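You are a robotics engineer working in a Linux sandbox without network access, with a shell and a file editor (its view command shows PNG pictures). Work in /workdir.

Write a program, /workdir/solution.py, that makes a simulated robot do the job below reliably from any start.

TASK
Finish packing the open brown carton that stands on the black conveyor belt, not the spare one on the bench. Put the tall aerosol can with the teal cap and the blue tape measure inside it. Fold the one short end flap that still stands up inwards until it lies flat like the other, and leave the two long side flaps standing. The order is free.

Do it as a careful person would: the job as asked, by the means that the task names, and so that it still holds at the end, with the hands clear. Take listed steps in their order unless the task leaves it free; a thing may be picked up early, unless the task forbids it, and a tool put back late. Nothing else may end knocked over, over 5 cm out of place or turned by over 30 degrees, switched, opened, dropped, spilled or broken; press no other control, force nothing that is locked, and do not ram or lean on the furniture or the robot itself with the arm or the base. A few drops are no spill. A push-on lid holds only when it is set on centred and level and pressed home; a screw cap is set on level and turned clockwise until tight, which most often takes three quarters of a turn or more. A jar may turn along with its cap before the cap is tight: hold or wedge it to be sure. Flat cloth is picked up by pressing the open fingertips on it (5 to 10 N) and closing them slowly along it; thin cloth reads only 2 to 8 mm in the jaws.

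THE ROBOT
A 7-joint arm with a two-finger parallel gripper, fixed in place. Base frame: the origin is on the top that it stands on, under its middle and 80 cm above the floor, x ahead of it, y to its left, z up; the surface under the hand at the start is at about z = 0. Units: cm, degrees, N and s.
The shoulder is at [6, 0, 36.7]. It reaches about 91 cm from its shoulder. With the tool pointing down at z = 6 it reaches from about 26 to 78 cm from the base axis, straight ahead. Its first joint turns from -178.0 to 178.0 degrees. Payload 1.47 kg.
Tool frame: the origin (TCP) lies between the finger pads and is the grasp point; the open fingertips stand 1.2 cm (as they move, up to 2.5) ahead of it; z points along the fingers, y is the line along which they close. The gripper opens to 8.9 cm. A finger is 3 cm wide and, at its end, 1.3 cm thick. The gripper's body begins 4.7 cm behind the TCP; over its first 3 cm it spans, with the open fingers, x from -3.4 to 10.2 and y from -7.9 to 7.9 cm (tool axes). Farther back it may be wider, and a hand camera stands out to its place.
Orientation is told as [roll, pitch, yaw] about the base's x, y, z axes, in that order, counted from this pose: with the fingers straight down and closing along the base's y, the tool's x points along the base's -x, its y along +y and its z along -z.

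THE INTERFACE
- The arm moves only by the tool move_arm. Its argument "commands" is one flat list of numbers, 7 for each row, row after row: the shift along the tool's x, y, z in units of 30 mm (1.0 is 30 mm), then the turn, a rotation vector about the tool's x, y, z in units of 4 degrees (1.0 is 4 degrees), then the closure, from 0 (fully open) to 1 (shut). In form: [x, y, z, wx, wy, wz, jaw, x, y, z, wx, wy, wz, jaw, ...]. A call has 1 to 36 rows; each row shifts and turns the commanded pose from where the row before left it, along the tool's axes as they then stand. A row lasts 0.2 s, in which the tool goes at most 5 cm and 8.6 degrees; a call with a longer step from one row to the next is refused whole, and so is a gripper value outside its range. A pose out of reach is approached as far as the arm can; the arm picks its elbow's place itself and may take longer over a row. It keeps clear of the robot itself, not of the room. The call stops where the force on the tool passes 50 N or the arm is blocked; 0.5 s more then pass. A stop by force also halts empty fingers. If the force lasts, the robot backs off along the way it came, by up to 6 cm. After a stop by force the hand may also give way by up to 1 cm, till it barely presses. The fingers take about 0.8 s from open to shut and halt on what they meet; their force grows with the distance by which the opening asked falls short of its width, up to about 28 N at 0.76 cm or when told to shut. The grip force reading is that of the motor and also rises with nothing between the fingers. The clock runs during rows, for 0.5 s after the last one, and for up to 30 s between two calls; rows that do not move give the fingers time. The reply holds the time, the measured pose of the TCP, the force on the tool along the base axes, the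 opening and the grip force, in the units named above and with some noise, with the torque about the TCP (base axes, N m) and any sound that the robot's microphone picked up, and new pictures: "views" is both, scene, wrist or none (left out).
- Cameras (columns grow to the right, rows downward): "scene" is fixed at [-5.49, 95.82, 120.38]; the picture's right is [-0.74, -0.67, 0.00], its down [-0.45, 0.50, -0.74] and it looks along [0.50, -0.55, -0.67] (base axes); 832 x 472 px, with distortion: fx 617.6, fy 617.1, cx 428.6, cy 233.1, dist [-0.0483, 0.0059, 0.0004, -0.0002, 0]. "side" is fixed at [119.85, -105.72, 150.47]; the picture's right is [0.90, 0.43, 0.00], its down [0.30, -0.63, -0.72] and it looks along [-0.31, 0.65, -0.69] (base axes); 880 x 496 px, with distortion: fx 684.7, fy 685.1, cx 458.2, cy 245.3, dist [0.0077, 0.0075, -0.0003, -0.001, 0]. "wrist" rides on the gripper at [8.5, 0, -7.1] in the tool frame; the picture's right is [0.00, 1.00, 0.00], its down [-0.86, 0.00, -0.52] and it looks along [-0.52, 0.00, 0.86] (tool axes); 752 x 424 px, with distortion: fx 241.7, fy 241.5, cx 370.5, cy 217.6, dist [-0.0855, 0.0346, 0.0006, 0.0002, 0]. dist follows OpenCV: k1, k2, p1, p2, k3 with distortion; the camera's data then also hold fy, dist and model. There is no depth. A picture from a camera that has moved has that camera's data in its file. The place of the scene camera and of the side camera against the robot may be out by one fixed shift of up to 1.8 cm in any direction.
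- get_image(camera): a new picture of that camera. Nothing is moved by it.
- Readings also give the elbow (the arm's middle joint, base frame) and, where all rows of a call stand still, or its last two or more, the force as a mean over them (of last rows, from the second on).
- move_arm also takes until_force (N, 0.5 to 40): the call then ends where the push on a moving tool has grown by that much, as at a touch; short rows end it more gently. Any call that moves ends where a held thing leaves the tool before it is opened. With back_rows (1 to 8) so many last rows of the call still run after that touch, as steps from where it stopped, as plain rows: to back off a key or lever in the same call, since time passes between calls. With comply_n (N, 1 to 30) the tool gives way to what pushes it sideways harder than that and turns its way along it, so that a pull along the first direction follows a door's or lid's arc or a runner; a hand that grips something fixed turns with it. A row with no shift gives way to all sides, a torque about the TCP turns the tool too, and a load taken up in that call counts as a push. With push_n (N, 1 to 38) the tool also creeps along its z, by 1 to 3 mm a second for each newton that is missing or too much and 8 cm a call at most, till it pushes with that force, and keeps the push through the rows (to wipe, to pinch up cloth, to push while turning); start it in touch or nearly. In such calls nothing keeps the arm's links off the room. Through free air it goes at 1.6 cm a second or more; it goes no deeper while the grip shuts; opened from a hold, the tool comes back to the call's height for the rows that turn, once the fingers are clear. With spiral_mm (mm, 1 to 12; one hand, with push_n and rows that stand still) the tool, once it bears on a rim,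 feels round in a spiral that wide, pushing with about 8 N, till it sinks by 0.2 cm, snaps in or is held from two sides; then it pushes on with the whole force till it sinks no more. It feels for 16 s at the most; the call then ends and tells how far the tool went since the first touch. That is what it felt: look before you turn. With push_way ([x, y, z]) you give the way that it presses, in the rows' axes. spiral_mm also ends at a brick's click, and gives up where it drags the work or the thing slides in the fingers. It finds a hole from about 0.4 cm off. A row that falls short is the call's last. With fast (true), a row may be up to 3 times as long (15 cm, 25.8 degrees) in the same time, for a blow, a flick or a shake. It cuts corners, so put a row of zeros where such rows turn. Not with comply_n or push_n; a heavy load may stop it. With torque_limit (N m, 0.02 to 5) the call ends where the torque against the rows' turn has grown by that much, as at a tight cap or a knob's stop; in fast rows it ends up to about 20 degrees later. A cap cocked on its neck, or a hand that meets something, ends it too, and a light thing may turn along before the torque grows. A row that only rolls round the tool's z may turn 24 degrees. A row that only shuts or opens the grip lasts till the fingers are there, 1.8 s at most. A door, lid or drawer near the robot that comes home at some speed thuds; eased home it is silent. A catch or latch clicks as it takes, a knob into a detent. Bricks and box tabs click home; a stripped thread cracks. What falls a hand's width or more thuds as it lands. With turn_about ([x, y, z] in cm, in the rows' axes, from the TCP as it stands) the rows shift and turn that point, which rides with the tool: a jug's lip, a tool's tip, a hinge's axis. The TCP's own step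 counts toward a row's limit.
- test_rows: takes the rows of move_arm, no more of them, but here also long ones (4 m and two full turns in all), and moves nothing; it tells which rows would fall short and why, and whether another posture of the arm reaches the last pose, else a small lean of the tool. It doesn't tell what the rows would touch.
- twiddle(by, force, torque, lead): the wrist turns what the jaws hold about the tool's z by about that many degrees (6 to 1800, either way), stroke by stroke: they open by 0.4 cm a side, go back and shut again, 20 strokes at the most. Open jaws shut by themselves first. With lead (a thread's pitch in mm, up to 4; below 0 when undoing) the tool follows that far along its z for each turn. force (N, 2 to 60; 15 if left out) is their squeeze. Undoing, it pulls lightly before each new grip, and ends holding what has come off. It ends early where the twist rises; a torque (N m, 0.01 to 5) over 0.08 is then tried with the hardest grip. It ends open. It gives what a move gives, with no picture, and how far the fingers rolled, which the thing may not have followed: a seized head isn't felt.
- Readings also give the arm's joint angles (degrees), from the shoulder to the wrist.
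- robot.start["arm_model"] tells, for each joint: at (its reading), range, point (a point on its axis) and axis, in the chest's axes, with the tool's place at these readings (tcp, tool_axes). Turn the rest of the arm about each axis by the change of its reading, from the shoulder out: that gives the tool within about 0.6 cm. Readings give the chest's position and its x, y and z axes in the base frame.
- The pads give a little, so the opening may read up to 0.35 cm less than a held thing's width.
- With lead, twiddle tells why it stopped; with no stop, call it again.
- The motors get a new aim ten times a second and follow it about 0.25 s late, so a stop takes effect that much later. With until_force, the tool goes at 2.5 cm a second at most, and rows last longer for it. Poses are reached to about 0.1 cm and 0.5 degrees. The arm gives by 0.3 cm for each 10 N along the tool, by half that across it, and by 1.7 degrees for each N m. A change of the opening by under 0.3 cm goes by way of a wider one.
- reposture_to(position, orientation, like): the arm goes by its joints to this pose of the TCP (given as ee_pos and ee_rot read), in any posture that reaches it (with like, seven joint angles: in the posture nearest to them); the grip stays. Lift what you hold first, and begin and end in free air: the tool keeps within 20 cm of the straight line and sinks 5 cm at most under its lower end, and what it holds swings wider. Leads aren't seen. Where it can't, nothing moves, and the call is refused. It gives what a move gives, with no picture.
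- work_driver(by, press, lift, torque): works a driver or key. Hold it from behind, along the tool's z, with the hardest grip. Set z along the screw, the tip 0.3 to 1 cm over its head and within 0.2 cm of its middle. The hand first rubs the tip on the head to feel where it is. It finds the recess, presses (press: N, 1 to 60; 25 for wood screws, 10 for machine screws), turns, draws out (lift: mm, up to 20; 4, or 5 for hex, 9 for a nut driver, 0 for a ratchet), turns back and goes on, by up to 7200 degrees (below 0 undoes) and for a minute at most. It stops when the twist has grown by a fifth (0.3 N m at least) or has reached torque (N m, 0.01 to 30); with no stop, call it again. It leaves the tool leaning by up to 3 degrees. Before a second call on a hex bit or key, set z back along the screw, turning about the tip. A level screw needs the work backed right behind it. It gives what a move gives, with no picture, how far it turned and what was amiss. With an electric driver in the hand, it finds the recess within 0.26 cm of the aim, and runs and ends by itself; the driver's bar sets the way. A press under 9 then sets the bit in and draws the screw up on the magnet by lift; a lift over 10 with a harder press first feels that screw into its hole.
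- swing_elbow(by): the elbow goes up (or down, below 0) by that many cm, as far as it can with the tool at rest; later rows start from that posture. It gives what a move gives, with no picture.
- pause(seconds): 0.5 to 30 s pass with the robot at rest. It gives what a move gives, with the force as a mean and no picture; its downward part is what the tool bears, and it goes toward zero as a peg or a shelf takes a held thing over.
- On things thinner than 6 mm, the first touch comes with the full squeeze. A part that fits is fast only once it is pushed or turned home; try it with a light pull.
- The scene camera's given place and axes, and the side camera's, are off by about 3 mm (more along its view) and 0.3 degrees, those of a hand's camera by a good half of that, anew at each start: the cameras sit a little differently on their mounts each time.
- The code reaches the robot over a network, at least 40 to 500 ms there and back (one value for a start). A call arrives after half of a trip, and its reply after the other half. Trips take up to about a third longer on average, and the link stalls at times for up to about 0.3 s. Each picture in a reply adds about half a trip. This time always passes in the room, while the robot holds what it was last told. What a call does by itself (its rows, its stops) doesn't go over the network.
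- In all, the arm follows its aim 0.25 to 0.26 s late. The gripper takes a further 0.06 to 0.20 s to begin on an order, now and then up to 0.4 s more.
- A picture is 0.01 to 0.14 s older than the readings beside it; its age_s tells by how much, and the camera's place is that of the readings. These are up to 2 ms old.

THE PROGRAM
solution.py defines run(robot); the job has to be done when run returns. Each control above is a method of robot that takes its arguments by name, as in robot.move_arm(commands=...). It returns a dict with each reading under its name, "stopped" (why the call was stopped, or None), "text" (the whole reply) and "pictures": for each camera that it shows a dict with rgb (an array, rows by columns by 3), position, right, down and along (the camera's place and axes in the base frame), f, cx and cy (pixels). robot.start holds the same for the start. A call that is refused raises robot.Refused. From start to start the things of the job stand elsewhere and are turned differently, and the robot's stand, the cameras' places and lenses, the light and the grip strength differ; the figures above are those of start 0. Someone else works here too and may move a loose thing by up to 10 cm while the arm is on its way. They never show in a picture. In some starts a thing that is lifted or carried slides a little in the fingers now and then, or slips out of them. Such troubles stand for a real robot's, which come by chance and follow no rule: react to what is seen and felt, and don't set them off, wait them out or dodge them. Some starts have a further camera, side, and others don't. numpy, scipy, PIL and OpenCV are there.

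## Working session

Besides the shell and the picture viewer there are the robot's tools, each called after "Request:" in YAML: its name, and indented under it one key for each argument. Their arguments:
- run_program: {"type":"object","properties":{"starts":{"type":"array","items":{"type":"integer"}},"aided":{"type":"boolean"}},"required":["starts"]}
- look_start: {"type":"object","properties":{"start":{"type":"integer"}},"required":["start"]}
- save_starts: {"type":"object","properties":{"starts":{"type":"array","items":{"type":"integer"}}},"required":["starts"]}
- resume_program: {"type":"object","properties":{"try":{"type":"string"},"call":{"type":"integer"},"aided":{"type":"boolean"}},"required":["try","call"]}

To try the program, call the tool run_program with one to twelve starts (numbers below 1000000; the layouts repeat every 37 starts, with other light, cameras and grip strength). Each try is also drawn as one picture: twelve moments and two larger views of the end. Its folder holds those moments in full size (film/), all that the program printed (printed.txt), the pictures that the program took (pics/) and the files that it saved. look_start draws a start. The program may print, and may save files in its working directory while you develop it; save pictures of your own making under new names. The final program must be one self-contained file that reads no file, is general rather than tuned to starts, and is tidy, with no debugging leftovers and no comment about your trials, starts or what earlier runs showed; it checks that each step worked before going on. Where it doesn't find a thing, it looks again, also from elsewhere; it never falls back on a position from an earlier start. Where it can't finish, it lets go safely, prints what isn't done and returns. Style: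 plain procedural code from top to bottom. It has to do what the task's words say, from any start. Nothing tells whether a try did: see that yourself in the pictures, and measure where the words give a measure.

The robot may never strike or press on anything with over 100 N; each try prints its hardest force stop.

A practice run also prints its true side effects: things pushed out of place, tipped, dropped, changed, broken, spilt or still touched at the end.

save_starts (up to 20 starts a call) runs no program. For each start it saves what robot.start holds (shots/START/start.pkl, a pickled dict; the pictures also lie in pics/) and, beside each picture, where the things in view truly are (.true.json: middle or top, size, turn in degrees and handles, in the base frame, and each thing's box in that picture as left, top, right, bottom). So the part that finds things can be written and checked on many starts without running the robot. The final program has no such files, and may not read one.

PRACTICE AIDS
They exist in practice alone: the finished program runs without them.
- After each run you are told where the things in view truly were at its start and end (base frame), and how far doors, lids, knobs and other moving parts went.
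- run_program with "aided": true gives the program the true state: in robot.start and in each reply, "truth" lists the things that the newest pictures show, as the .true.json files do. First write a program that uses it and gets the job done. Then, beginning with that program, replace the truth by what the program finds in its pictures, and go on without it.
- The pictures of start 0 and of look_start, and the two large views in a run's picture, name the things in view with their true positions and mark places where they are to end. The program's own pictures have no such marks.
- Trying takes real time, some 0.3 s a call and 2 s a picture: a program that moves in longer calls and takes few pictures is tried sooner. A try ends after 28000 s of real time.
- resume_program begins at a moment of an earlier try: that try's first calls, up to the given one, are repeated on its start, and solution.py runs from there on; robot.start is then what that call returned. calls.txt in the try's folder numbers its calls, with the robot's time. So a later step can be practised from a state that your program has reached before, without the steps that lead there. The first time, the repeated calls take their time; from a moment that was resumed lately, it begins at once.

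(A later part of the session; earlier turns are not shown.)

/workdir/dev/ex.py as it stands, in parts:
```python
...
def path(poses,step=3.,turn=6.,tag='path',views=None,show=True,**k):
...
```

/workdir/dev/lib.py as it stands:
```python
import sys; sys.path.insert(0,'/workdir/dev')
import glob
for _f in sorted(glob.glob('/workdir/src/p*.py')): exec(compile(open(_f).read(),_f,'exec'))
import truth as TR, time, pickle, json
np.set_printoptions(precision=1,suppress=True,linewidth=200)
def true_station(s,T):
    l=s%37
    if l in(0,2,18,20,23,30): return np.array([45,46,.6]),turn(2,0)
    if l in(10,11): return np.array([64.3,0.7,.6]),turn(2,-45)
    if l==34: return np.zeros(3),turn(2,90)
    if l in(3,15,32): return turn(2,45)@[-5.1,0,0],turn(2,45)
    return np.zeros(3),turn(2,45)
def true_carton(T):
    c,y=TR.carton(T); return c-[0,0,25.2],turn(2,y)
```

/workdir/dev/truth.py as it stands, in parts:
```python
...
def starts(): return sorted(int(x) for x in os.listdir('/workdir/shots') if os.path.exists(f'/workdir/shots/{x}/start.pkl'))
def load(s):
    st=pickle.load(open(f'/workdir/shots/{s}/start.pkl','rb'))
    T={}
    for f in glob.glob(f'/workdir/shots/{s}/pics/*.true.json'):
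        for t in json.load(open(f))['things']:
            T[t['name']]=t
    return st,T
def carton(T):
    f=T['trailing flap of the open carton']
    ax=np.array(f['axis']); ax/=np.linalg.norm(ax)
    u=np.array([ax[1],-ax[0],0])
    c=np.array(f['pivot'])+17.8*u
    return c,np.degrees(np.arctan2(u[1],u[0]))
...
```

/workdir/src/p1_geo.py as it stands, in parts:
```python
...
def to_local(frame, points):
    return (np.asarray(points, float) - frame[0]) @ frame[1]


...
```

```bash
cd /workdir; cat > /tmp/a.py <<'E'
import sys; sys.path.insert(0,'/workdir/dev')
from lib import *
for s in TR.starts():
    st,T=TR.load(s); S=true_station(s,T)
    print(s,st['ee_pos'],st['ee_rot'],st['joint angles'],'scene',to_local(S,st['pictures']['scene']['position']),'side',to_local(S,st['pictures']['side']['position']), st['pictures']['wrist']['rgb'].shape, round(st['pictures']['wrist']['f']))
print(st.keys()); print({k:(v if k!='rgb' else 0) for k,v in st['pictures']['wrist'].items()}); print(st['arm_model'])
E
python /tmp/a.py; cat runs/008_start30/calls.txt | cut -c1-200 | head -40
```

```text
0 [40.07, -2.11, 51.75] [0.0, 0.0, 0.0] [88.0, -54.0, -44.8, 104.5, -38.7, 114.0, -140.3] scene [-50.5  49.8 119.8] side [  74.8 -151.7  149.9] (424, 752, 3) 242
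1 [41.72, -24.96, 54.51] [0.0, 0.0, 0.0] [-40.7, -3.8, 5.4, 85.0, 0.4, 98.8, 144.8] scene [  -2.1 -109.7  143.3] side [ 60.9  32.4 115.8] (424, 752, 3) 242
2 [35.76, -11.29, 54.2] [0.0, 0.0, 0.0] [-38.6, -26.9, 11.7, 106.0, 5.4, 100.3, 152.9] scene [  12.9 -100.1  111.6] side [ 66.7  -2.9 118.6] (424, 752, 3) 242
3 [37.69, 10.71, 59.29] [0.1, -0.1, 0.0] [92.5, -33.1, -42.1, 89.5, -23.7, 114.2, -134.9] scene [114.1 -61.   85.5] side [ 80.2  22.2 111.8] (424, 752, 3) 242
4 [32.04, 33.88, 56.24] [0.0, 0.0, 0.0] [45.2, -4.0, 6.7, 82.2, 0.5, 101.8, -128.0] scene [ -41.9 -127.6  124.5] side [  44.7 -128.9  139.6] (424, 752, 3) 242
5 [40.02, 20.7, 54.17] [0.0, 0.0, 0.0] [56.0, -12.3, -20.5, 93.4, -4.3, 98.1, -144.6] scene [  -4.8 -102.1  146.7] side [135.4  16.5 120.3] (424, 752, 3) 242
6 [33.1, 24.15, 56.02] [0.0, 0.0, -0.1] [39.6, -16.6, 1.6, 95.1, 0.5, 101.5, -138.7] scene [118.7 -19.5  83.2] side [  28.6 -119.5   83.3] (424, 752, 3) 242
7 [46.68, 0.1, 49.53] [0.0, 0.0, -0.1] [103.9, -55.3, -54.6, 97.9, -46.9, 113.1, -137.5] scene [ 74.7 -80.4 116.1] side [121.2   8.  141.9] (424, 752, 3) 242
8 [29.13, 13.36, 48.57] [0.0, 0.0, 0.0] [58.8, -41.8, -16.9, 124.0, -11.2, 96.4, -135.2] scene [ 32.9 -99.3 111.6] side [102.1 -18.  111.6] (424, 752, 3) 242
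9 [31.33, 30.09, 53.49] [0.0, 0.0, 0.0] [43.4, -12.8, 5.4, 96.0, 1.2, 96.8, -131.2] scene [ -35.5 -104.7   85.5] side [109.    4.3  85.4] (424, 752, 3) 242
10 [39.9, -10.16, 50.5] [0.0, 0.0, 0.0] [-97.8, -45.2, 47.0, 106.6, 32.5, 105.2, 128.8] scene [ 94.9 -59.5  90.4] side [ -14.  -107.8  139.5] (424, 752, 3) 242
11 [23.33, -31.48, 57.65] [0.0, 0.0, 0.0] [-63.9, -15.8, 2.0, 91.4, 0.6, 104.4, 118.2] scene [ 48.5 -71.9 114.9] side [  7.2  44.7 114.9] (424, 752, 3) 242
12 [30.34, 10.3, 52.08] [0.0, 0.0, 0.0] [65.4, -42.8, -22.6, 116.5, -15.6, 103.5, -135.3] scene [108.   25.3  98.8] side [ -37.4 -102.8   99. ] (424, 752, 3) 242
13 [46.03, 4.78, 50.02] [0.0, 0.0, 0.0] [87.8, -33.0, -56.2, 100.4, -27.2, 98.4, -148.0] scene [113.3   0.1  97.5] side [-68.8 -98.  118.5] (424, 752, 3) 242
14 [42.74, 13.62, 55.57] [0.0, -0.1, -0.1] [90.6, -22.7, -51.1, 90.4, -18.1, 103.6, -142.5] scene [ 90.6 -58.9 105.4] side [-15.1 -87.1 105.3] (424, 752, 3) 242
15 [26.79, 37.73, 51.88] [0.0, 0.0, 0.0] [50.7, -6.7, 9.5, 92.5, 1.1, 94.1, -119.8] scene [   1.5 -134.4  112.4] side [ 89.9 -60.2  92.2] (424, 752, 3) 242
16 [27.14, 32.64, 58.0] [0.0, 0.0, 0.0] [44.3, -10.1, 10.7, 85.1, 1.9, 104.8, -124.7] scene [ 12.1 -96.8 122. ] side [ 86.9  13.7 121.8] (424, 752, 3) 242
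17 [38.93, -4.4, 57.75] [0.0, 0.0, 0.0] [-100.5, -46.9, 43.1, 91.9, 35.4, 120.6, 131.9] scene [108.3 -12.9 106.8] side [   4.1 -124.2  140.2] (424, 752, 3) 242
18 [29.31, 39.67, 51.27] [0.0, 0.0, 0.0] [53.2, -1.1, 6.3, 87.5, 0.1, 93.5, -120.5] scene [ 77.7 -97.5 129.9] side [ 85.6 -31.8 104.4] (424, 752, 3) 242
19 [40.06, -11.0, 51.98] [0.0, 0.0, 0.0] [-45.3, -22.1, 20.2, 105.3, 7.5, 95.5, 154.3] scene [  60.6 -109.3   99.4] side [114.9  20.5  96.7] (424, 752, 3) 242
20 [29.0, 21.35, 50.62] [0.0, 0.0, 0.0] [44.6, -29.3, -1.1, 114.7, -0.6, 94.6, -136.4] scene [ 65.7 -66.  112.9] side [-50.3  45.7 139.8] (424, 752, 3) 242
22 [38.47, 7.38, 53.44] [0.0, 0.0, 0.0] [79.9, -37.8, -39.8, 104.3, -24.0, 105.2, -140.0] scene [103.6 -62.8  96.6] side [108.5   5.7  96.3] (424, 752, 3) 242
23 [41.65, 5.13, 55.22] [0.0, 0.0, 0.0] [88.9, -37.3, -47.7, 95.5, -28.3, 109.3, -142.3] scene [ 96.2 -59.4  97.9] side [  62.3 -128.1  120.2] (424, 752, 3) 242
24 [40.25, -7.55, 50.3] [0.0, 0.0, 0.0] [-95.2, -47.4, 46.7, 107.3, 33.9, 106.3, 131.2] scene [106.5  21.6  90.2] side [100.3 -81.7 139.7] (424, 752, 3) 242
25 [26.72, 32.91, 56.52] [0.0, 0.0, 0.0] [51.3, -11.3, 5.4, 89.2, 1.1, 102.1, -123.2] scene [ -5.4 -86.6 125.6] side [ 54.8 -97.6 114.9] (424, 752, 3) 242
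26 [38.74, 5.75, 53.55] [0.0, 0.0, 0.0] [70.3, -34.7, -37.1, 104.5, -20.7, 103.5, -146.6] scene [113.  -89.4 131.1] side [105.6  -8.6 107.9] (424, 752, 3) 242
27 [35.7, 9.18, 57.01] [0.0, 0.0, 0.0] [85.6, -38.3, -36.7, 98.6, -23.5, 112.0, -134.0] scene [100.2 -73.4 137.4] side [ 80.9  22.2 111.4] (424, 752, 3) 242
28 [36.32, 4.47, 58.09] [0.0, 0.0, 0.0] [89.8, -44.0, -38.5, 95.5, -29.4, 118.1, -134.8] scene [-24.2 -86.5 104.6] side [ 108.9 -103.1  128.3] (424, 752, 3) 242
29 [40.36, -12.6, 50.98] [0.0, 0.0, 0.0] [-44.9, -20.9, 18.8, 106.3, 6.6, 93.6, 153.1] scene [ 94.6 -57.3 102.4] side [ 81.8  23.2 102.1] (424, 752, 3) 242
30 [28.65, 30.49, 52.98] [0.0, 0.0, 0.0] [40.9, -16.0, 9.9, 99.6, 2.7, 96.1, -129.3] scene [ 20.4  32.1 115. ] side [ 47.8 -87.5 115.1] (424, 752, 3) 242
31 [43.01, -14.52, 50.29] [0.0, 0.0, 0.0] [-45.9, -14.9, 20.2, 102.5, 5.1, 91.6, 153.8] scene [  78.9 -100.2  134.3] side [   2.4 -121.4  134.3] (424, 752, 3) 242
32 [46.23, 2.27, 50.75] [0.0, 0.0, 0.0] [86.0, -33.7, -56.5, 98.8, -28.1, 100.1, -150.8] scene [ 73.3 -93.2  78.8] side [120.9  -2.5 127.7] (424, 752, 3) 242
33 [22.8, 40.27, 55.37] [0.0, 0.0, 0.0] [58.0, -2.9, 8.9, 82.5, 0.5, 100.4, -113.0] scene [-44.6 -79.5 103. ] side [113.4  -5.1  95.1] (424, 752, 3) 242
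34 [14.94, 43.79, 53.51] [0.0, 0.0, 0.0] [69.2, -2.3, 8.9, 85.0, 0.4, 97.2, -101.8] scene [ 94.2 -58.6 106.3] side [-28.6 -75.  106.2] (424, 752, 3) 242
35 [41.62, -21.93, 55.05] [0.0, 0.0, 0.0] [-39.1, -6.9, 6.6, 87.3, 0.8, 99.5, 147.7] scene [114.6 -14.6  93.5] side [ 64.9 -92.2 108.5] (424, 752, 3) 242
36 [38.49, 7.26, 57.25] [0.0, 0.0, 0.0] [80.6, -33.5, -39.9, 95.2, -22.1, 110.2, -142.3] scene [ 84.6 -41.2 113.6] side [ -0.6 -95.  113.7] (424, 752, 3) 242
37 [38.7, 25.35, 57.85] [0.0, 0.0, 0.0] [31.5, -5.1, 5.7, 80.4, 0.5, 104.7, -142.7] scene [103.  -88.3 128.7] side [94.9 13.2 97. ] (424, 752, 3) 242
38 [31.0, -18.33, 49.38] [0.0, 0.0, 0.0] [-38.1, -30.6, 1.3, 117.7, 0.7, 92.9, 143.0] scene [123.8  33.5 113.8] side [  76.1 -126.6  113.2] (424, 752, 3) 242
39 [38.17, 8.7, 57.87] [0.0, -0.1, 0.0] [84.6, -33.3, -40.4, 93.6, -22.6, 111.3, -139.4] scene [ 81.7 -53.9 107.2] side [  14.3 -104.7  107.2] (424, 752, 3) 242
dict_keys(['stopped', 'text', 'clock', 'ee_pos', 'ee_rot', 'wrist_force', 'moment', 'width', 'finger_force', 'joint angles', 'elbow', 'chest position', 'chest axes', 'pictures', 'arm_model'])
{'position': array([29.6,  8.8, 65. ]), 'right': array([0., 1., 0.]), 'down': array([ 0.9, -0. ,  0.5]), 'along': array([ 0.5, -0. , -0.9]), 'f': 241.7, 'cx': 370.5, 'cy': 217.6, 'fy': 241.5, 'dist': array([-0.1,  0. ,  0. ,  0. ,  0. ]), 'model': 'radial', 'age_s': 0.019, 'rgb': 0}
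{'at': [84.57, -33.34, -40.42, 93.63, -22.56, 111.31, -139.45], 'range': [[-175.0, 175.0], [-116.0, 118.0], [-175.0, 175.0], [-3.0, 181.0], [-175.0, 175.0], [-95.0, 178.0], [-175.0, 175.0]], 'point': [[6.0, 0.0, 0.0], [6.0, 0.0, 0.0], [4.48, -16.03, 24.48], [8.18, -13.03, 26.68], [32.36, 3.76, 45.84], [32.36, 3.76, 45.84], [38.15, 8.7, 36.15]], 'axis': [[0.0, 0.0, 1.0], [-0.9955, 0.0946, 0.0], [-0.052, -0.5471, 0.8355], [-0.7067, 0.6112, 0.3563], [0.7075, 0.6054, 0.3647], [-0.6499, 0.76, -0.001], [0.0018, 0.0001, -1.0]], 'slides': [False, False, False, False, False, False, False], 'tcp': [38.18, 8.7, 21.17], 'tool_axes': [[-1.0, 0.0003, -0.0018], [0.0003, 1.0, 0.0001], [0.0018, 0.0001, -1.0]]}
1 3.6 s move_arm
2 7.7 s reposture_to
3 10.3 s move_arm
4 12.0 s move_arm
5 13.8 s move_arm
6 15.4 s move_arm
7 16.8 s move_arm
8 18.9 s move_arm
9 20.8 s reposture_to
10 23.4 s move_arm
11 25.1 s move_arm
12 26.9 s move_arm
13 28.5 s move_arm
14 30.1 s move_arm
15 31.9 s move_arm
16 34.8 s reposture_to
17 37.4 s move_arm
18 39.1 s move_arm
19 41.1 s move_arm
20 42.7 s move_arm
21 44.1 s move_arm
22 45.7 s move_arm
23 47.6 s reposture_to
24 50.1 s move_arm
25 51.9 s move_arm
26 53.6 s move_arm
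27 55.1 s move_arm
28 56.6 s move_arm
29 58.4 s move_arm
30 60.0 s reposture_to
31 62.6 s move_arm
32 64.3 s move_arm
33 66.2 s move_arm
34 67.8 s move_arm
35 69.4 s move_arm
36 71.1 s move_arm
37 77.6 s reposture_to
38 80.2 s move_arm
39 81.9 s move_arm
40 83.9 s move_arm
```

```bash
cd /workdir; cp -r src /tmp/src_old; cat > src/p0_head.py <<'E'
"""Pack the carton on the conveyor: put in the tape measure and the can, fold the standing end flap.

Units are cm and degrees. A frame or pose is a pair (position, axes) in the robot's base frame.
The dict `cell` holds the robot, its latest readings and what has been seen of the room.
"""
import cv2
import numpy as np
from numpy.linalg import norm
from scipy.optimize import least_squares
from scipy.spatial.transform import Rotation

RANDOM = np.random.default_rng(0)
UP = np.array([0.0, 0.0, 1.0])
DOWNWARD = np.diag([-1.0, 1.0, -1.0])
BASE = (np.zeros(3), np.eye(3))
CORNERS = np.array([(x, y, z) for x in (-1, 1) for y in (-1, 1) for z in (-1, 1)], float)

# The arm: offset and twist before each joint, and the part of the joints' ranges that is used.
LINKS = [((6, 0, 36.7), 0), ((0, 0, 0), -90), ((0, -29.3, 0), 90), ((5.25, 0, 0), 90),
         ((7.75, -34.25, 0), 90), ((0, 0, 0), 90), ((7.6, 9.7, 0), -90)]
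SHOULDER = np.array(LINKS[0][0], float)
JOINT_MIN = np.array([-155.0, -100, -155, 40, -155, -70, -158])
JOINT_MAX = np.array([155.0, 105, 155, 160, 155, 145, 158])
FULL_OPENING = 8.9
CAMERA_IN_HAND = np.array([8.5, 0, -7.1])

# Its shape, as capsules: link (7 is the tool frame), the two ends, radius. Then its plate, column and mast.
CAPSULES = [
    (2, (0, 0, -10), (1.6, 2, -1.4), 4.5), (2, (5, 2.4, 0), (5.2, -2.6, 0), 4.6),
    (3, (0, 0, 7), (6.4, -7.5, 7), 4.5), (3, (7.8, -8, 0), (7.8, -18, 0), 4.4),
    (4, (0, 0, -17.4), (0, 2, -14), 4.1), (4, (0, 2, -14), (0, 6.7, -5.5), 3.7),
    (4, (0, 6.7, -5.5), (0, 6, 0), 3.6), (4, (0, 1, -12), (0, 3, -3), 3.3),
    (5, (0, 0, -1), (0, 0, 2), 4.1), (5, (0, 0, 1), (7.6, -0.5, 0), 3.9),
    (5, (7.6, 0, 0), (7.6, 10, 0), 3.9), (5, (2.5, 2.3, 0.5), (6.6, 5, 0.5), 3.6),
    (7, (0, -2, -12.4), (0, -2.2, -7.8), 3.3), (7, (0, 2, -12.4), (0, 2.2, -7.8), 3.3),
    (7, (-1.8, -3.4, -6.2), (-1.8, 3.4, -6.2), 1.6), (7, (1.8, -3.4, -6.2), (1.8, 3.4, -6.2), 1.6),
    (7, (4.5, 0, -12), (7.5, 0, -9.5), 1.5), (7, (9.2, 0, -8.3), (9.2, 0, -8.3), 2.3),
    (7, (-4, 0, -8.3), (-4, 0, -10.5), 2.3)]
STAND = [((0, 4, 4), (16, 19, 4)), ((6, 0, 20), (5, 5, 20)), ((-12, 18, 60), (4, 4, 60))]

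# The carton, with x from the standing end flap to the folded one.
# Its flaps (left, right, standing end, folded end): middle of the hinge, inward heading, half length.
FLAPS = [((0, 11.8, 25.6), -90, 17.8), ((0, -11.8, 25.6), 90, 17.8),
         ((-17.8, 0, 25.2), 0, 11.6), ((17.8, 0, 25.2), 180, 11.6)]
END_FLAP = 2
FLAP_WIDTH = 11.5
CARTON_FLOOR = 0.8

# Half sizes of the things to pack. The can's z runs up to its cap; the tape measure's y is its thin way.
HALF = {"tape measure": np.array([3.6, 1.6, 3.35]), "can": np.array([3.3, 3.3, 8.8])}
CAP_HEIGHT = 4.6

# The packing station, with x along the belt and z up from the belt's top. Boxes are middle and half size.
BELT = ((39, 0, 0), (50, 18.5, 0))
BENCH_Z = -0.6
PANEL = ((65, -34.5, 3.5), (23.5, 10, 4.5))
GOODS = [((20, -39, 5.5), (21, 10.5, 6.5)), ((-13, -45, 7), (12, 5, 8))]
SPARE_CARTON = ((-43, 6, 18), (19.5, 14, 19.5))
MACHINE = [((40, 50, 60), (55, 9, 80)), ((120, 0, 60), (32.5, 60, 80))]
FOLDING_ARM = ((79, 0, 55), (12, 5, 4.5), -35)
FREE_STRIP_Y = -60.0
E
cat > src/p1_geo.py <<'E'


# ---------------------------------------------------------------- geometry

def turn(axis, degrees):
    """Rotation matrices about the x (0), y (1) or z (2) axis, for one angle or an array of them."""
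    angle = np.radians(degrees)
    i, j = (axis + 1) % 3, (axis + 2) % 3
    matrix = np.zeros(np.shape(angle) + (3, 3))
    matrix[..., axis, axis] = 1
    matrix[..., i, i] = matrix[..., j, j] = np.cos(angle)
    matrix[..., j, i] = np.sin(angle)
    matrix[..., i, j] = -np.sin(angle)
    return matrix


def apply(rotation, vector):
    return (rotation @ np.asarray(vector, float)[..., None])[..., 0]


def vec(x, y, z):
    return np.stack(np.broadcast_arrays(x, y, z), -1).astype(float)


def wrap(degrees):
    return (degrees + 180) % 360 - 180


def heading(vector):
    return np.degrees(np.arctan2(vector[..., 1], vector[..., 0]))


def bearing(point):
    return heading(point - SHOULDER)


def reach(point):
    return norm((point - SHOULDER)[..., :2], axis=-1)


def tip_over(lean, toward):
    """The rotation that swings a downward direction by `lean` toward a heading."""
    return turn(2, toward) @ turn(1, -lean) @ turn(2, -toward)


def hand(yaw, lean=0.0, toward=0.0):
    """Fingers down with the hand's camera on the side `yaw`, then leaned to point `toward` a heading."""
    return tip_over(lean, toward) @ turn(2, yaw + 180) @ DOWNWARD


def to_world(frame, points):
    return frame[0] + np.asarray(points, float) @ frame[1].T


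def to_local(frame, points):
    return (np.asarray(points, float) - frame[0]) @ frame[1]


def compose(frame, inner):
    return frame[0] + apply(frame[1], inner[0]), frame[1] @ inner[1]


def invert(frame):
    return -frame[0] @ frame[1], frame[1].T


def box(frame, middle, half, axes=np.eye(3)):
    return *compose(frame, (middle, axes)), np.array(half, float)


def distance_to_boxes(points, boxes):
    flat = points.reshape(-1, 3).astype(np.float32).T
    nearest = np.full(flat.shape[1], 99.0, np.float32)
    for middle, axes, half in boxes:
        beyond = np.abs(np.float32(axes.T) @ flat - np.float32(middle @ axes)[:, None]) - np.float32(half)[:, None]
        gap = np.sqrt((np.maximum(beyond, 0) ** 2).sum(0)) + np.minimum(beyond.max(0), 0)
        nearest = np.minimum(nearest, gap)
    return nearest.reshape(points.shape[:-1])


def extent(name, axes, direction):
    """How far a thing with these axes reaches from its middle in a direction."""
    along = np.abs(apply(np.swapaxes(axes, -1, -2), direction))
    if name == "can":
        return HALF[name][0] * norm(along[..., :2], axis=-1) + HALF[name][2] * along[..., 2]
    return along @ HALF[name]


def flap_frame(carton, flap):
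    """On the middle of a flap's hinge: x inward while it stands, y along the hinge, z up the flap."""
    hinge, inward, _ = FLAPS[flap]
    return compose(carton["frame"], (hinge, turn(2, inward) @ turn(1, carton["tilts"][flap])))


def carton_boxes(carton, flaps=range(4)):
    walls = [box(carton["frame"], (x, y, z / 2), (0.25, length, z / 2), turn(2, inward))
             for (x, y, z), inward, length in FLAPS]
    return walls + [box(flap_frame(carton, flap), (0, 0, FLAP_WIDTH / 2), (0.25, FLAPS[flap][2], FLAP_WIDTH / 2))
                    for flap in flaps]


def fixture_boxes(cell):
    """All that stands on the bench and is to be left alone."""
    station = cell["station"]
    return ([box(BASE, *part) for part in STAND] + [box(station, *FOLDING_ARM[:2], turn(1, FOLDING_ARM[2]))]
            + [box(station, *part) for part in [PANEL, SPARE_CARTON] + GOODS + MACHINE])


def obstacles(cell, but=None, flaps=range(4)):
    """Boxes round everything known. Until the station is found, all that is low or far counts as taken."""
    if cell["station"] is None:
        ring = [box((SHOULDER, turn(2, angle)), (74, 0, 0), (10, 40, 90)) for angle in range(-90, 91, 45)]
        return ring + [box(BASE, (60, 0, 0), (45, 90, 40)), box(BASE, (-30, 0, 60), (16, 90, 60))]
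    boxes = fixture_boxes(cell) + [box(cell["station"], (0, 0, BENCH_Z - 10), (200, 200, 10))]
    if cell["carton"] is None:
        return boxes + [box(cell["station"], (55, 0, 19), (36, 34, 19))]
    boxes += [box(frame, (0, 0, 0), HALF[name]) for name, frame in cell["things"].items() if name != but]
    return boxes + (carton_boxes(cell["carton"], flaps) if but != "carton" else [])


# ---------------------------------------------------------------- arm model and planning

def link_frames(joints):
    """Origins and axes of the seven links and the tool, for an array of postures."""
    angles = np.array(joints, float)
    angles[..., 3] = 180 - angles[..., 3]
    axes = np.broadcast_to(np.eye(3), angles.shape[:-1] + (3, 3))
    origin, origins, frames = 0, [], []
    for i, (offset, twist) in enumerate(LINKS):
        origin = origin + axes @ np.array(offset, float)
        axes = axes @ turn(0, twist) @ turn(2, angles[..., i])
        origins.append(origin)
        frames.append(axes)
    return np.stack(origins + [origin + 15 * axes[..., 2]], -2), np.stack(frames + [axes], -3)


def tool_pose(joints):
    origins, frames = link_frames(joints)
    return origins[..., 7, :], frames[..., 7, :, :]


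def solve_arm(joints, position, rotation, steps):
    """Least joint motion to the poses, which is how the arm itself follows rows. Also gives the miss."""
    for _ in range(steps):
        origins, frames = link_frames(joints)
        twist = Rotation.from_matrix(rotation @ frames[:, 7].swapaxes(1, 2)).as_rotvec()
        miss = np.concatenate([position - origins[:, 7], 30 * twist], 1)
        axes = frames[:, :7, :, 2] * np.array([1, 1, 1, -1, 1, 1, 1])[:, None]
        jacobian = np.concatenate([np.cross(axes, origins[:, 7:] - origins[:, :7]), 30 * axes], 2)
        damped = jacobian.swapaxes(1, 2) @ jacobian + np.eye(6)
        change = np.degrees(jacobian @ np.linalg.solve(damped, miss[..., None]))[..., 0]
        joints = joints + change * np.minimum(1, 25 / (np.abs(change).max(1, keepdims=True) + 1e-9))
    return joints, norm(miss, axis=1)


def thing_capsules(name):
    if name == "can":
        return [((0, 0, -5.6), (0, 0, 5.6), 3.4)]
    return [((-1.9, 0, z), (1.9, 0, z), 1.9) for z in (-1.6, 0, 1.6)]


def spheres(capsules):
    """Rows of link, centre and radius that cover these capsules."""
    rows = []
    for link, a, b, radius in capsules:
        count = 1 + int(np.ceil(norm(np.subtract(a, b)) / max(0.75 * radius, 1.2)))
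        rows += [(link, *centre, radius) for centre in np.linspace(a, b, count)]
    return np.array(rows)


def body_spheres(opening, held=None):
    """Spheres round the arm, the fingers at this opening, and a held thing (its name and its frame in the hand)."""
    capsules = list(CAPSULES)
    ahead = np.sqrt(5.5 ** 2 - (opening / 2 - 0.9) ** 2) - 4.2
    for side in (-1, 1):
        pad = side * (opening / 2 + 0.65)
        capsules.append((7, (0, side * 3.5, -9), (0, pad + side * 1.55, ahead - 4.9), 1.6))
        capsules += [(7, (x, pad + side * 0.7, ahead - 3), (x, pad, ahead + 0.4), 0.85) for x in (-0.7, 0.7)]
    if held:
        capsules += [(7, *to_world(held[1], [a, b]), radius) for a, b, radius in thing_capsules(held[0])]
    return spheres(capsules)


def sphere_centres(joints, body):
    origins, frames = link_frames(joints)
    centres = np.empty(origins.shape[:-2] + (len(body), 3))
    for link in np.unique(body[:, 0]).astype(int):
        own = body[:, 0] == link
        centres[..., own, :] = origins[..., link, None, :] + body[own, 1:4] @ frames[..., link, :, :].swapaxes(-1, -2)
    return centres


def clearance(joints, body, boxes):
    """Least gap between the arm and the boxes, for each posture."""
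    return (distance_to_boxes(sphere_centres(joints, body), boxes) - body[:, 4]).min(-1)


def search(cost_of, low, high, first=900, brood=160, rounds=9):
    """The choices between `low` and `high` that cost least, bred from random trials, and their cost."""
    low, high = np.array(low, float), np.array(high, float)
    trials = np.vstack([(low + high) / 2, RANDOM.uniform(low, high, (first, len(low)))])
    best, costs = trials[:0], []
    for k in range(rounds):
        best, costs = np.vstack([best, trials]), np.append(costs, cost_of(trials))
        order = np.argsort(costs)[:max(brood // 6 - 3 * k, 4)]
        best, costs = best[order], costs[order]
        parents = best[RANDOM.integers(len(best), size=brood)]
        spread = (high - low) * 0.12 * 0.75 ** k * (RANDOM.random(parents.shape) < 0.7)
        trials = np.clip(parents + RANDOM.normal(size=parents.shape) * spread, low, high)
    return best[0], costs[0]


def follow(positions, rotations, swivel):
    """Postures along paths of tool poses, begun with the elbow swivelled so far, and how badly each path fits."""
    azimuth, zero = bearing(positions[:, 0]), np.zeros(len(positions))
    pointing = apply(turn(2, -azimuth), rotations[:, 0, :, 2])
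    pitch = np.degrees(np.arctan2(pointing[:, 0], -pointing[:, 2]))
    joints = np.stack([azimuth + swivel, zero + 25, -1.1 * swivel, zero + 75, zero, 80 - pitch, zero], 1)
    joints[:, 6] = heading((tool_pose(joints)[1].swapaxes(1, 2) @ rotations[:, 0])[:, :, 0])
    postures, misfit = [], 0
    for k in range(positions.shape[1]):
        joints, miss = solve_arm(joints, positions[:, k], rotations[:, k], 4 if k else 12)
        overrun = np.maximum(JOINT_MIN - joints, joints - JOINT_MAX).clip(0).max(1)
        misfit = np.maximum(misfit, np.maximum(miss - 0.15, 0) + 0.1 * overrun)
        postures.append(joints)
    return np.stack(postures, 1), misfit


def plan(path_of, rate, low, high, **effort):
    """The best path of the tool for choices between `low` and `high`, or None where the arm can take none.

    path_of(*choices) gives the tool's poses, and rate(postures, *choices) a cost and a shortfall (above 0 is unfit).
    """
    def judge(trials):
        positions, rotations = path_of(*trials[:, :-1].T[..., None])
        rotations = np.broadcast_to(rotations, positions.shape + (3,))
        postures, misfit = follow(positions, rotations, trials[:, -1])
        cost, shortfall = rate(postures, *trials[:, :-1].T)
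        shortfall = np.maximum(shortfall, 0) + misfit
        strain = 0.004 * np.abs(trials[:, -1]) + 0.03 * (55 - postures[..., 3].min(1)).clip(0)
        return cost + strain + 20 * shortfall + 2 * (shortfall > 0), shortfall, positions, rotations, postures

    choices, _ = search(lambda trials: judge(trials)[0], [*low, -65], [*high, 65], **effort)
    cost, shortfall, positions, rotations, postures = (part[0] for part in judge(choices[None]))
    if shortfall > 0:
        return None
    return {"cost": cost, "choices": choices[:-1], "path": list(zip(positions, rotations)), "postures": postures}
E
cat > src/p2_move.py <<'E'


# ---------------------------------------------------------------- moving the arm

def note(cell, reply, aim=None):
    """Keep a reply's readings. Where the tool didn't get to its aim, further rows start from where it is."""
    rotation = Rotation.from_euler("xyz", reply["ee_rot"], degrees=True).as_matrix() @ DOWNWARD
    cell["pose"] = np.array(reply["ee_pos"], float), rotation
    cell["joints"] = np.array(reply["joint angles"], float)
    cell["width"] = reply["width"]
    arrived = aim is not None and not reply["stopped"] and norm(cell["pose"][0] - aim[0]) < 0.7
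    cell["aim"] = aim if arrived else cell["pose"]
    return arrived


def move(cell, path, step=3.0, **options):
    """Take the tool through these poses in straight lines. Tells whether it got to the last one."""
    poses = [cell["aim"]]
    for position, rotation in path:
        start, axes = poses[-1]
        twist = Rotation.from_matrix(axes.T @ rotation).as_rotvec()
        count = 1 + int(max(norm(position - start), np.degrees(norm(twist)) / 2) / step)
        poses += [(start + (position - start) * part, axes @ Rotation.from_rotvec(twist * part).as_matrix())
                  for part in np.arange(1, count + 1) / count]
    for first in range(0, len(poses) - 1, 36):
        part, rows = poses[first:first + 37], []
        for before, after in zip(part, part[1:]):
            shift, twist = compose(invert(before), after)
            rows += [*(shift / 3), *(Rotation.from_matrix(twist).as_rotvec(degrees=True) / 4), cell["jaw"]]
        if not note(cell, cell["robot"].move_arm(commands=[float(x) for x in rows], **options), part[-1]):
            return False
    return True


def set_opening(cell, opening):
    cell["jaw"] = float(np.clip(1 - opening / FULL_OPENING, 0, 1))
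    note(cell, cell["robot"].move_arm(commands=[0, 0, 0, 0, 0, 0, cell["jaw"]] * 3), cell["aim"])


def route(cell, goal):
    """Postures on a clear way to a goal posture: straight in the joints, or bowed round what is in the way."""
    start, boxes = cell["joints"], obstacles(cell)
    body = body_spheres(min(cell["width"], FULL_OPENING), cell["held"])
    part = np.linspace(0, 1, 21)[:, None]
    ends = clearance(np.array([start, goal]), body, boxes) - 0.3
    wanted = np.minimum(4.5, np.minimum(ends[0] + 15 * part, ends[1] + 15 * (1 - part)))[:, 0]

    def way(bows):
        return start + (goal - start) * part + np.sin(np.pi * part) * bows[:, None]

    def lack(bows):
        postures = way(bows)
        overrun = np.maximum(JOINT_MIN - 12 - postures, postures - JOINT_MAX - 12).clip(0).max((1, 2))
        return (wanted - clearance(postures, body, boxes)).max(1).clip(0) + 0.1 * overrun

    bow = np.zeros(7)
    if lack(bow[None])[0] > 0:
        span = np.array([40, 60, 30, 60, 40, 50, 40])
        bow, _ = search(lambda bows: 50 * lack(bows) + norm(bows, axis=1), -span, span, 300, 90, 8)
    return way(bow[None])[0] if lack(bow[None])[0] < 1.5 else None


def travel(cell, goal):
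    """Go to a posture through free air, in hops short enough for the arm to keep to the way."""
    way = route(cell, goal)
    if way is None:
        return False
    swing = np.abs(np.diff(way, axis=0) * [1, 1, 1, 1, 0.7, 0.7, 0.3]).max(1).sum()
    for k in np.linspace(0, len(way) - 1, min(int(swing / 25), 9) + 2)[1:].round().astype(int):
        position, rotation = tool_pose(way[k])
        angles = Rotation.from_matrix(rotation @ DOWNWARD).as_euler("xyz", degrees=True)
        try:
            reply = cell["robot"].reposture_to(position=position.tolist(), orientation=angles.tolist(),
                                               like=way[k].tolist())
        except cell["robot"].Refused:
            return False
        if not note(cell, reply, (position, rotation)):
            return False
    return np.abs(cell["joints"] - goal).max() < 12
E
cat > src/p4_work.py <<'E'


# ---------------------------------------------------------------- picking and placing

def plan_grasp(cell, name, frame):
    """A way down onto a thing that stands or lies there. The hand leans only where it has to."""
    middle, axes = frame
    any_way = name == "can" and abs(axes[2, 2]) > 0.7
    level = [k for k in range(3) if abs(axes[2, k]) < 0.7]
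    sides = heading(axes[:, level[-1]])
    boxes, rise = obstacles(cell, but=name), np.linspace(0, 1, 5)
    body = body_spheres(FULL_OPENING if name == "can" or abs(axes[2, 1]) > 0.7 else 8)
    load = spheres([(0, *to_world(frame, [a, b]), radius) for a, b, radius in thing_capsules(name)])
    tall = extent(name, axes, UP)

    def grip(spin, lean):
        yaw = bearing(middle) + spin
        yaw = yaw if any_way else sides + 90 * np.round((yaw - sides) / 90)
        rotation = hand(yaw, lean, yaw)
        pointing = rotation[..., 2]
        under_palm = (extent(name, axes, pointing) - 4.1) / -pointing[..., 2]
        height = np.maximum(under_palm, max(tall - 1.8, 2.6 - tall) if name != "can" else 0.2)
        return middle + vec(0, 0, height), rotation

    def shifts(drift):
        return apply(turn(2, bearing(middle)), vec(-drift * rise ** 3, 0, 16 * rise))

    def path_of(spin, lean, drift):
        position, rotation = grip(spin, lean)
        return position + shifts(drift), rotation

    def rate(postures, spin, lean, drift):
        width = 2 * extent(name, axes, grip(spin, lean)[1][..., 1])
        gap = clearance(postures, body, [boxes[k] for k in range(len(boxes)) if boxes[k][2][0] < 150]).min(1)
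        lifted = load[:, 1:4] + shifts(drift[:, None])[:, 2:, None]
        gap = np.minimum(gap, (distance_to_boxes(lifted, boxes) - load[:, 4]).min((1, 2)))
        cost = 0.06 * np.abs(lean) + 0.03 * drift + 0.6 * width + 0.002 * np.abs(spin) - 0.6 * np.minimum(gap, 3)
        return cost, np.maximum(-0.5 - gap, width - 7.5)

    return plan(path_of, rate, [-180, -50, 0], [180, 50, 10])


def plan_packing(cell, held):
    """A way down into the carton that sets a held thing on its floor, or as near to that as the arm gets."""
    name, in_hand = held
    frame, boxes = cell["carton"]["frame"], obstacles(cell, but=name)
    body = body_spheres(release_opening(held), held)
    resting = cell["resting"][name]
    upright = name == "can" and abs(resting[2, 2]) > 0.7
    rise = np.linspace(0, 1, 8) ** 1.3

    def path_of(x, y, fall, spin, lean, toward, entry):
        spot = to_world(frame, vec(x, y, CARTON_FLOOR + fall))
        azimuth = bearing(spot)
        axes = turn(2, azimuth + spin - heading((resting @ in_hand[1].T)[:, 0])) @ resting
        axes = tip_over(entry * rise ** 2, azimuth) @ tip_over(lean, azimuth + toward) @ axes
        middle = spot + vec(0, 0, extent(name, axes, UP) + rise * (40.5 - fall))
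        return compose((middle, axes), invert(in_hand))

    def rate(postures, x, y, fall, spin, lean, toward, entry):
        gap = clearance(postures, body, boxes + []).min(1)
        return fall + 0.05 * np.abs(lean) + 0.01 * entry - 1.5 * np.minimum(gap, 2.2), 0.9 - gap

    most = 6 if upright else 30
    return plan(path_of, rate, [-15, -9, 0, -165, -most, -90, 0], [5, 9, 28, 165, most, 90, 40])


def release_opening(held):
    return min(2 * extent(held[0], held[1][1], [0, 1, 0]) + 1.5, FULL_OPENING)
E
cat > dev/lib.py <<'E'
import sys; sys.path.insert(0,'/workdir/dev')
import glob
for _f in sorted(glob.glob('/workdir/src/p*.py')): exec(compile(open(_f).read(),_f,'exec'))
import truth as TR, time, pickle, json
np.set_printoptions(precision=1,suppress=True,linewidth=200)
def true_station(s,T=None):
    l=s%37
    if l in(0,2,18,20,23,30): return np.array([45,46,.6]),turn(2,0)
    if l in(10,11): return np.array([64.35,0.7,.6]),turn(2,-45)
    if l==34: return np.zeros(3),turn(2,90)
    if l in(3,15,32): return turn(2,45)@[-5.1,0,0],turn(2,45)
    return np.zeros(3),turn(2,45)
def true_carton(T):
    c,y=TR.carton(T); g=lambda k:T.get(k+' flap of the open carton',{}).get('now',0)
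    return dict(frame=(c-[0,0,25.2],turn(2,y)),tilts=np.array([g('back'),g('front'),g('trailing'),90.]))
def true_things(T):
    c=T['contact cleaner can']; t=T['tape measure']
    return {'can':(np.array(c['centre'])+[0,0,.7],np.eye(3)),'tape measure':(np.array(t['centre'],float),turn(2,t['yaw']))}
def true_cell(s):
    st,T=TR.load(s)
    th=true_things(T)
    return dict(station=true_station(s),carton=true_carton(T),things=th,held=None,joints=np.array(st['joint angles']),width=8.9,resting={k:v[1] for k,v in th.items()})
E
cat > /tmp/a.py <<'E'
import sys; sys.path.insert(0,'/workdir/dev')
from lib import *
for s in TR.starts()[:36]:
    cell=true_cell(s); t=time.time(); out=[s]
    for name in HALF:
        f=cell['things'][name]; g=plan_grasp(cell,name,f)
        out+=[name[:4],'r%.0f'%reach(f[0]),g and g['choices']]
        if g:
            held=(name,compose(invert(g['path'][0]),f)); p=plan_packing(cell,held)
            out+=[p and p['choices']]
            if p: cell['things'][name]=compose(p['path'][0],held[1])
    print(*out,'%.1f'%(time.time()-t),flush=True)
E
python /tmp/a.py
```

```text
0 tape r68 [-39.9 -16.6   0. ] [ -5.1   6.   24.2 124.8  27.7  43.4  13.3] can r82 [ 0.2 32.   0.9] [-7.6 -2.3 18.1 -9.4  2.5  9.3 26.7] 4.8
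1 tape r63 [ -0.2 -13.7   0. ] [ -8.4   2.3   0.8 -21.9  -1.7   4.2  27.6] can r63 [ 2.7 -0.   0. ] [ -1.9  -1.7   0.7 101.5  -6.   57.   28.2] 4.1
2 tape r37 [-0.4 -0.1  0. ] [ -0.    0.8  16.6 108.1  17.3  -6.1  31.9] can r75 [ 1.6 13.   2.3] [  2.3   7.1  21.8  10.9   3.  -46.5  30.4] 4.4
3 tape r58 [ 2.3 -0.   0. ] [  -6.9    0.4    0.4 -110.   -13.4   22.5    0. ] can r63 [3.7 0.1 0. ] [  0.    0.3   0.  118.6   5.3 -86.   17.2] 4.3
4 tape r58 [-0.3 -0.1  0.2] [ -1.2  -2.4   0.7 -58.3  -5.1 -21.7  19.5] can r69 [ 0.8 -0.   1.8] [  -8.2   -4.7    0.5 -127.2   -4.3  -75.8   34.5] 4.4
5 tape r58 [0.8 0.  0. ] [  -1.1    2.8    0.7 -105.3   -2.    11.5   19. ] can r59 [-2.4 -0.   0.1] [ -6.7  -4.2   0.7 156.4  -6.   68.    1. ] 4.5
6 tape r58 [-0.6  0.   0. ] [  -5.9   -2.5    0.6 -103.8   -8.2    2.1   31.1] can r59 [-3.7 -0.   0. ] [ -1.    1.5   3.3 -86.3   0.8  90.   19.7] 5.0
7 tape r53 [-1.2 -0.   0. ] [  -2.9   -2.6    0.5 -120.3   11.4  -88.4    7.7] can r57 [-0.  0.  0.] [-9.5  2.1  2.7 49.7 -5.2 -2.3 16.1] 4.7
8 tape r56 [-16.7  -0.1   0.1] [  -2.    -1.4    0.6 -133.3  -10.    -3.1    9.1] can r70 [0.5 1.1 2.4] [ -9.1  -2.3   0.5 115.9  -0.1 -42.6  18.8] 4.8
9 tape r59 [10.2 -0.2  0. ] [-3.4  0.2  0.9 18.2 -0.4 86.   0. ] can r62 [-0.9 -0.   0. ] [  -4.6   -5.2    5.  -101.5    5.1   90.    15.8] 5.1
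10 tape r51 [19.8 11.9  0. ] [ -5.8  -2.7  14.2  12.4  -2.9 -26.5  20.9] can r71 [0.3 1.7 3.5] [ -9.3   3.8   4.5 -54.2   5.4  48.3  32.2] 4.7
11 tape r52 None can r84 [-10.3  37.9   0.8] [-1.6  0.9 10.1 32.2 -1.9 50.4 32.1] 3.3
12 tape r63 [-37.1  -0.1   0. ] [-2.7  0.6  0.9 40.  -1.4 25.  29. ] can r63 [0.4 0.1 0. ] [ -1.5  -5.8   0.  -52.4   4.8  90.   35.5] 5.4
13 tape r59 [-12.5   0.    0. ] [  -7.2   -3.3    0.9 -157.9    1.4   29.6   23.7] can r63 [-0.6 -0.   0.1] [ -7.8   4.5   0.3 123.1   4.3 -84.5  18.2] 6.3
14 tape r59 [-57.6   0.1   0.9] [ -2.2  -0.2   0.4 151.2 -12.5  19.2  26.7] can r61 [-2.1 -0.   0.6] [  -8.4    4.     0.7 -153.     2.4   63.5    4. ] 7.3
15 tape r58 [-18.8  -0.    0. ] [ -3.5   3.7   0.9 126.8   0.2 -50.9  21.3] can r65 [-1.2 -0.   0.1] [ -9.7  -2.1   0.  -77.1  -6.  -29.    4.6] 6.8
16 tape r52 [11.8 -4.5  0. ] [ -4.9  -2.8   0.2  99.9 -12.1  42.8  11.8] can r65 [-0.9  0.   0. ] [-10.    2.7   2.4 -11.4  -5.9   8.3  12.4] 6.1
17 tape r63 [ 1.6 -0.1  0.1] [ -9.4   3.2   0.2 107.7 -19.7  70.9   2.5] can r64 [-0.3 -0.   0.1] [ -0.8  -2.1   0.7 -87.3  -4.6  -7.2  27. ] 6.0
18 tape r52 [-31.3 -15.3   0. ] [ -2.1  -3.3  14.7 143.7  -0.5 -40.5  20. ] can r74 [-31.2  13.5   2.3] [ -9.9  -0.    9.8 -14.9  -5.2 -69.8  33.5] 5.3
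19 tape r58 [-0.3 -3.7  0. ] [-10.7  -3.9   0.  -25.3 -23.    7.3  17.8] can r52 [ 0.8 -0.1  0. ] [ -2.1   1.    0.5 119.   -3.8  72.3  27.4] 5.3
20 tape r48 [-81.5   0.    0.1] [ -4.3   4.4  17.2 -14.9  26.2   7.6  33.5] can r84 [-0.1 35.8  0.6] [ -5.4  -2.5  16.4 -11.9  -2.8  42.4  18.7] 5.0
22 tape r58 [-60.9   0.1   0. ] [ -6.7   3.5   0.6 -74.4  -9.5  -9.3  18.8] can r62 [ 0.7 -0.1  0. ] [-5.8 -4.6  1.6 43.7 -4.  49.   3.5] 5.5
23 tape r57 [ 2.4 -0.   0. ] [-8.1  1.6 18.2 28.7 27.7 -1.6 22.1] can r78 [ 0.1 19.5  2.2] [-10.7  -7.1  22.3  -7.    1.   69.8  23.2] 6.3
24 tape r62 [28.2 -0.   0. ] [ -9.7  -2.    0.2 -12.3 -21.4  23.1   7.6] can r66 [-0.9 -0.   0.2] [ -0.3  -0.6   0.3 120.7   5.4 -86.3   5.3] 5.8
25 tape r58 [-9.1 -0.1  0. ] [  -7.3   -1.7    3.3 -124.2  -15.4   -5.5   37.7] can r64 [-0.3  0.1  0. ] [ 0.5 -2.4  2.3 37.3 -4.8 33.3 22.8] 5.3
26 tape r62 [0.2 0.  0.1] [ -4.1  -1.7   0.6 149.1 -11.7  39.    3.9] can r67 [-1.6  0.1  0. ] [  -1.7    4.7    0.4 -143.2   -2.   -70.2   20.9] 5.9
27 tape r54 [24.7  0.   0.1] [ -0.7  -0.1   0.5  90.  -11.2  36.9  18.6] can r67 [ 0.7 -0.1  0. ] [-10.    0.    0.5 -76.2  -2.7 -80.5   0. ] 5.0
28 tape r63 [-0.2 -0.   0. ] [ -5.    0.1   0.8  50.5  -3.1 -89.9  32.8] can r69 [ 0.5 -0.   1.6] [ -1.1  -4.8   0.  -46.4   5.8  66.8  35.8] 4.7
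29 tape r52 [  1.1 -15.3   0. ] [-10.3  -3.5   0.5   6.  -12.3  57.5   4.7] can r63 [0.1 0.  1.9] [  -4.1    3.7    0.7 -123.5   -4.7  -29.1    2.2] 4.6
30 tape r50 [0.2 0.  0. ] [ -9.2  -2.1  25.2 126.   27.9   0.2  37.3] can r81 [-0.4 28.7  1.1] None 4.7
31 tape r63 [0.2 0.1 0. ] [ -8.3  -3.4   0.4 -85.3 -13.8 -50.1   0. ] can r61 [-0.1  0.1  0. ] [ -1.    3.    0.8 120.8  -4.7  73.2   8.3] 4.6
32 tape r57 [-44.6  -0.    0. ] [ -8.1   2.4   0.9 -89.6  -0.4 -71.    8. ] can r60 [-0. -0.  0.] [-0.6 -2.   2.8 66.9 -0.9 43.1  0. ] 4.1
33 tape r62 [-12.7   0.    0.2] [ -3.    2.4   0.9 120.1  -1.2  57.   38.6] can r64 [-1.3  0.   0.2] [  1.1   2.5   8.5 156.9  -4.4  -6.   11.7] 4.8
34 tape r59 [-0.7 -0.3  0. ] [ -1.6  -4.4   0.  135.8  -4.5 -32.6  15.8] can r56 [-1.2 -0.   0. ] [ -6.6   1.1   0.8 131.9  -4.   15.2   6.4] 4.7
35 tape r57 [-35.6   0.1   0. ] [  -1.6    2.8    0.8 -127.    -2.1  -32.2    3.7] can r69 [-0.3  0.1  1.1] [ -4.2  -5.2   0.1 132.9   5.5 -80.6  35.7] 5.1
36 tape r57 [17.1 -0.   0.3] [ -3.7   1.7   0.9  -5.1  -0.  -79.6   2. ] can r65 [-0.1  0.   0. ] [ -8.7  -3.7   0.6 -44.8   5.3  40.6  13.7] 4.6
```

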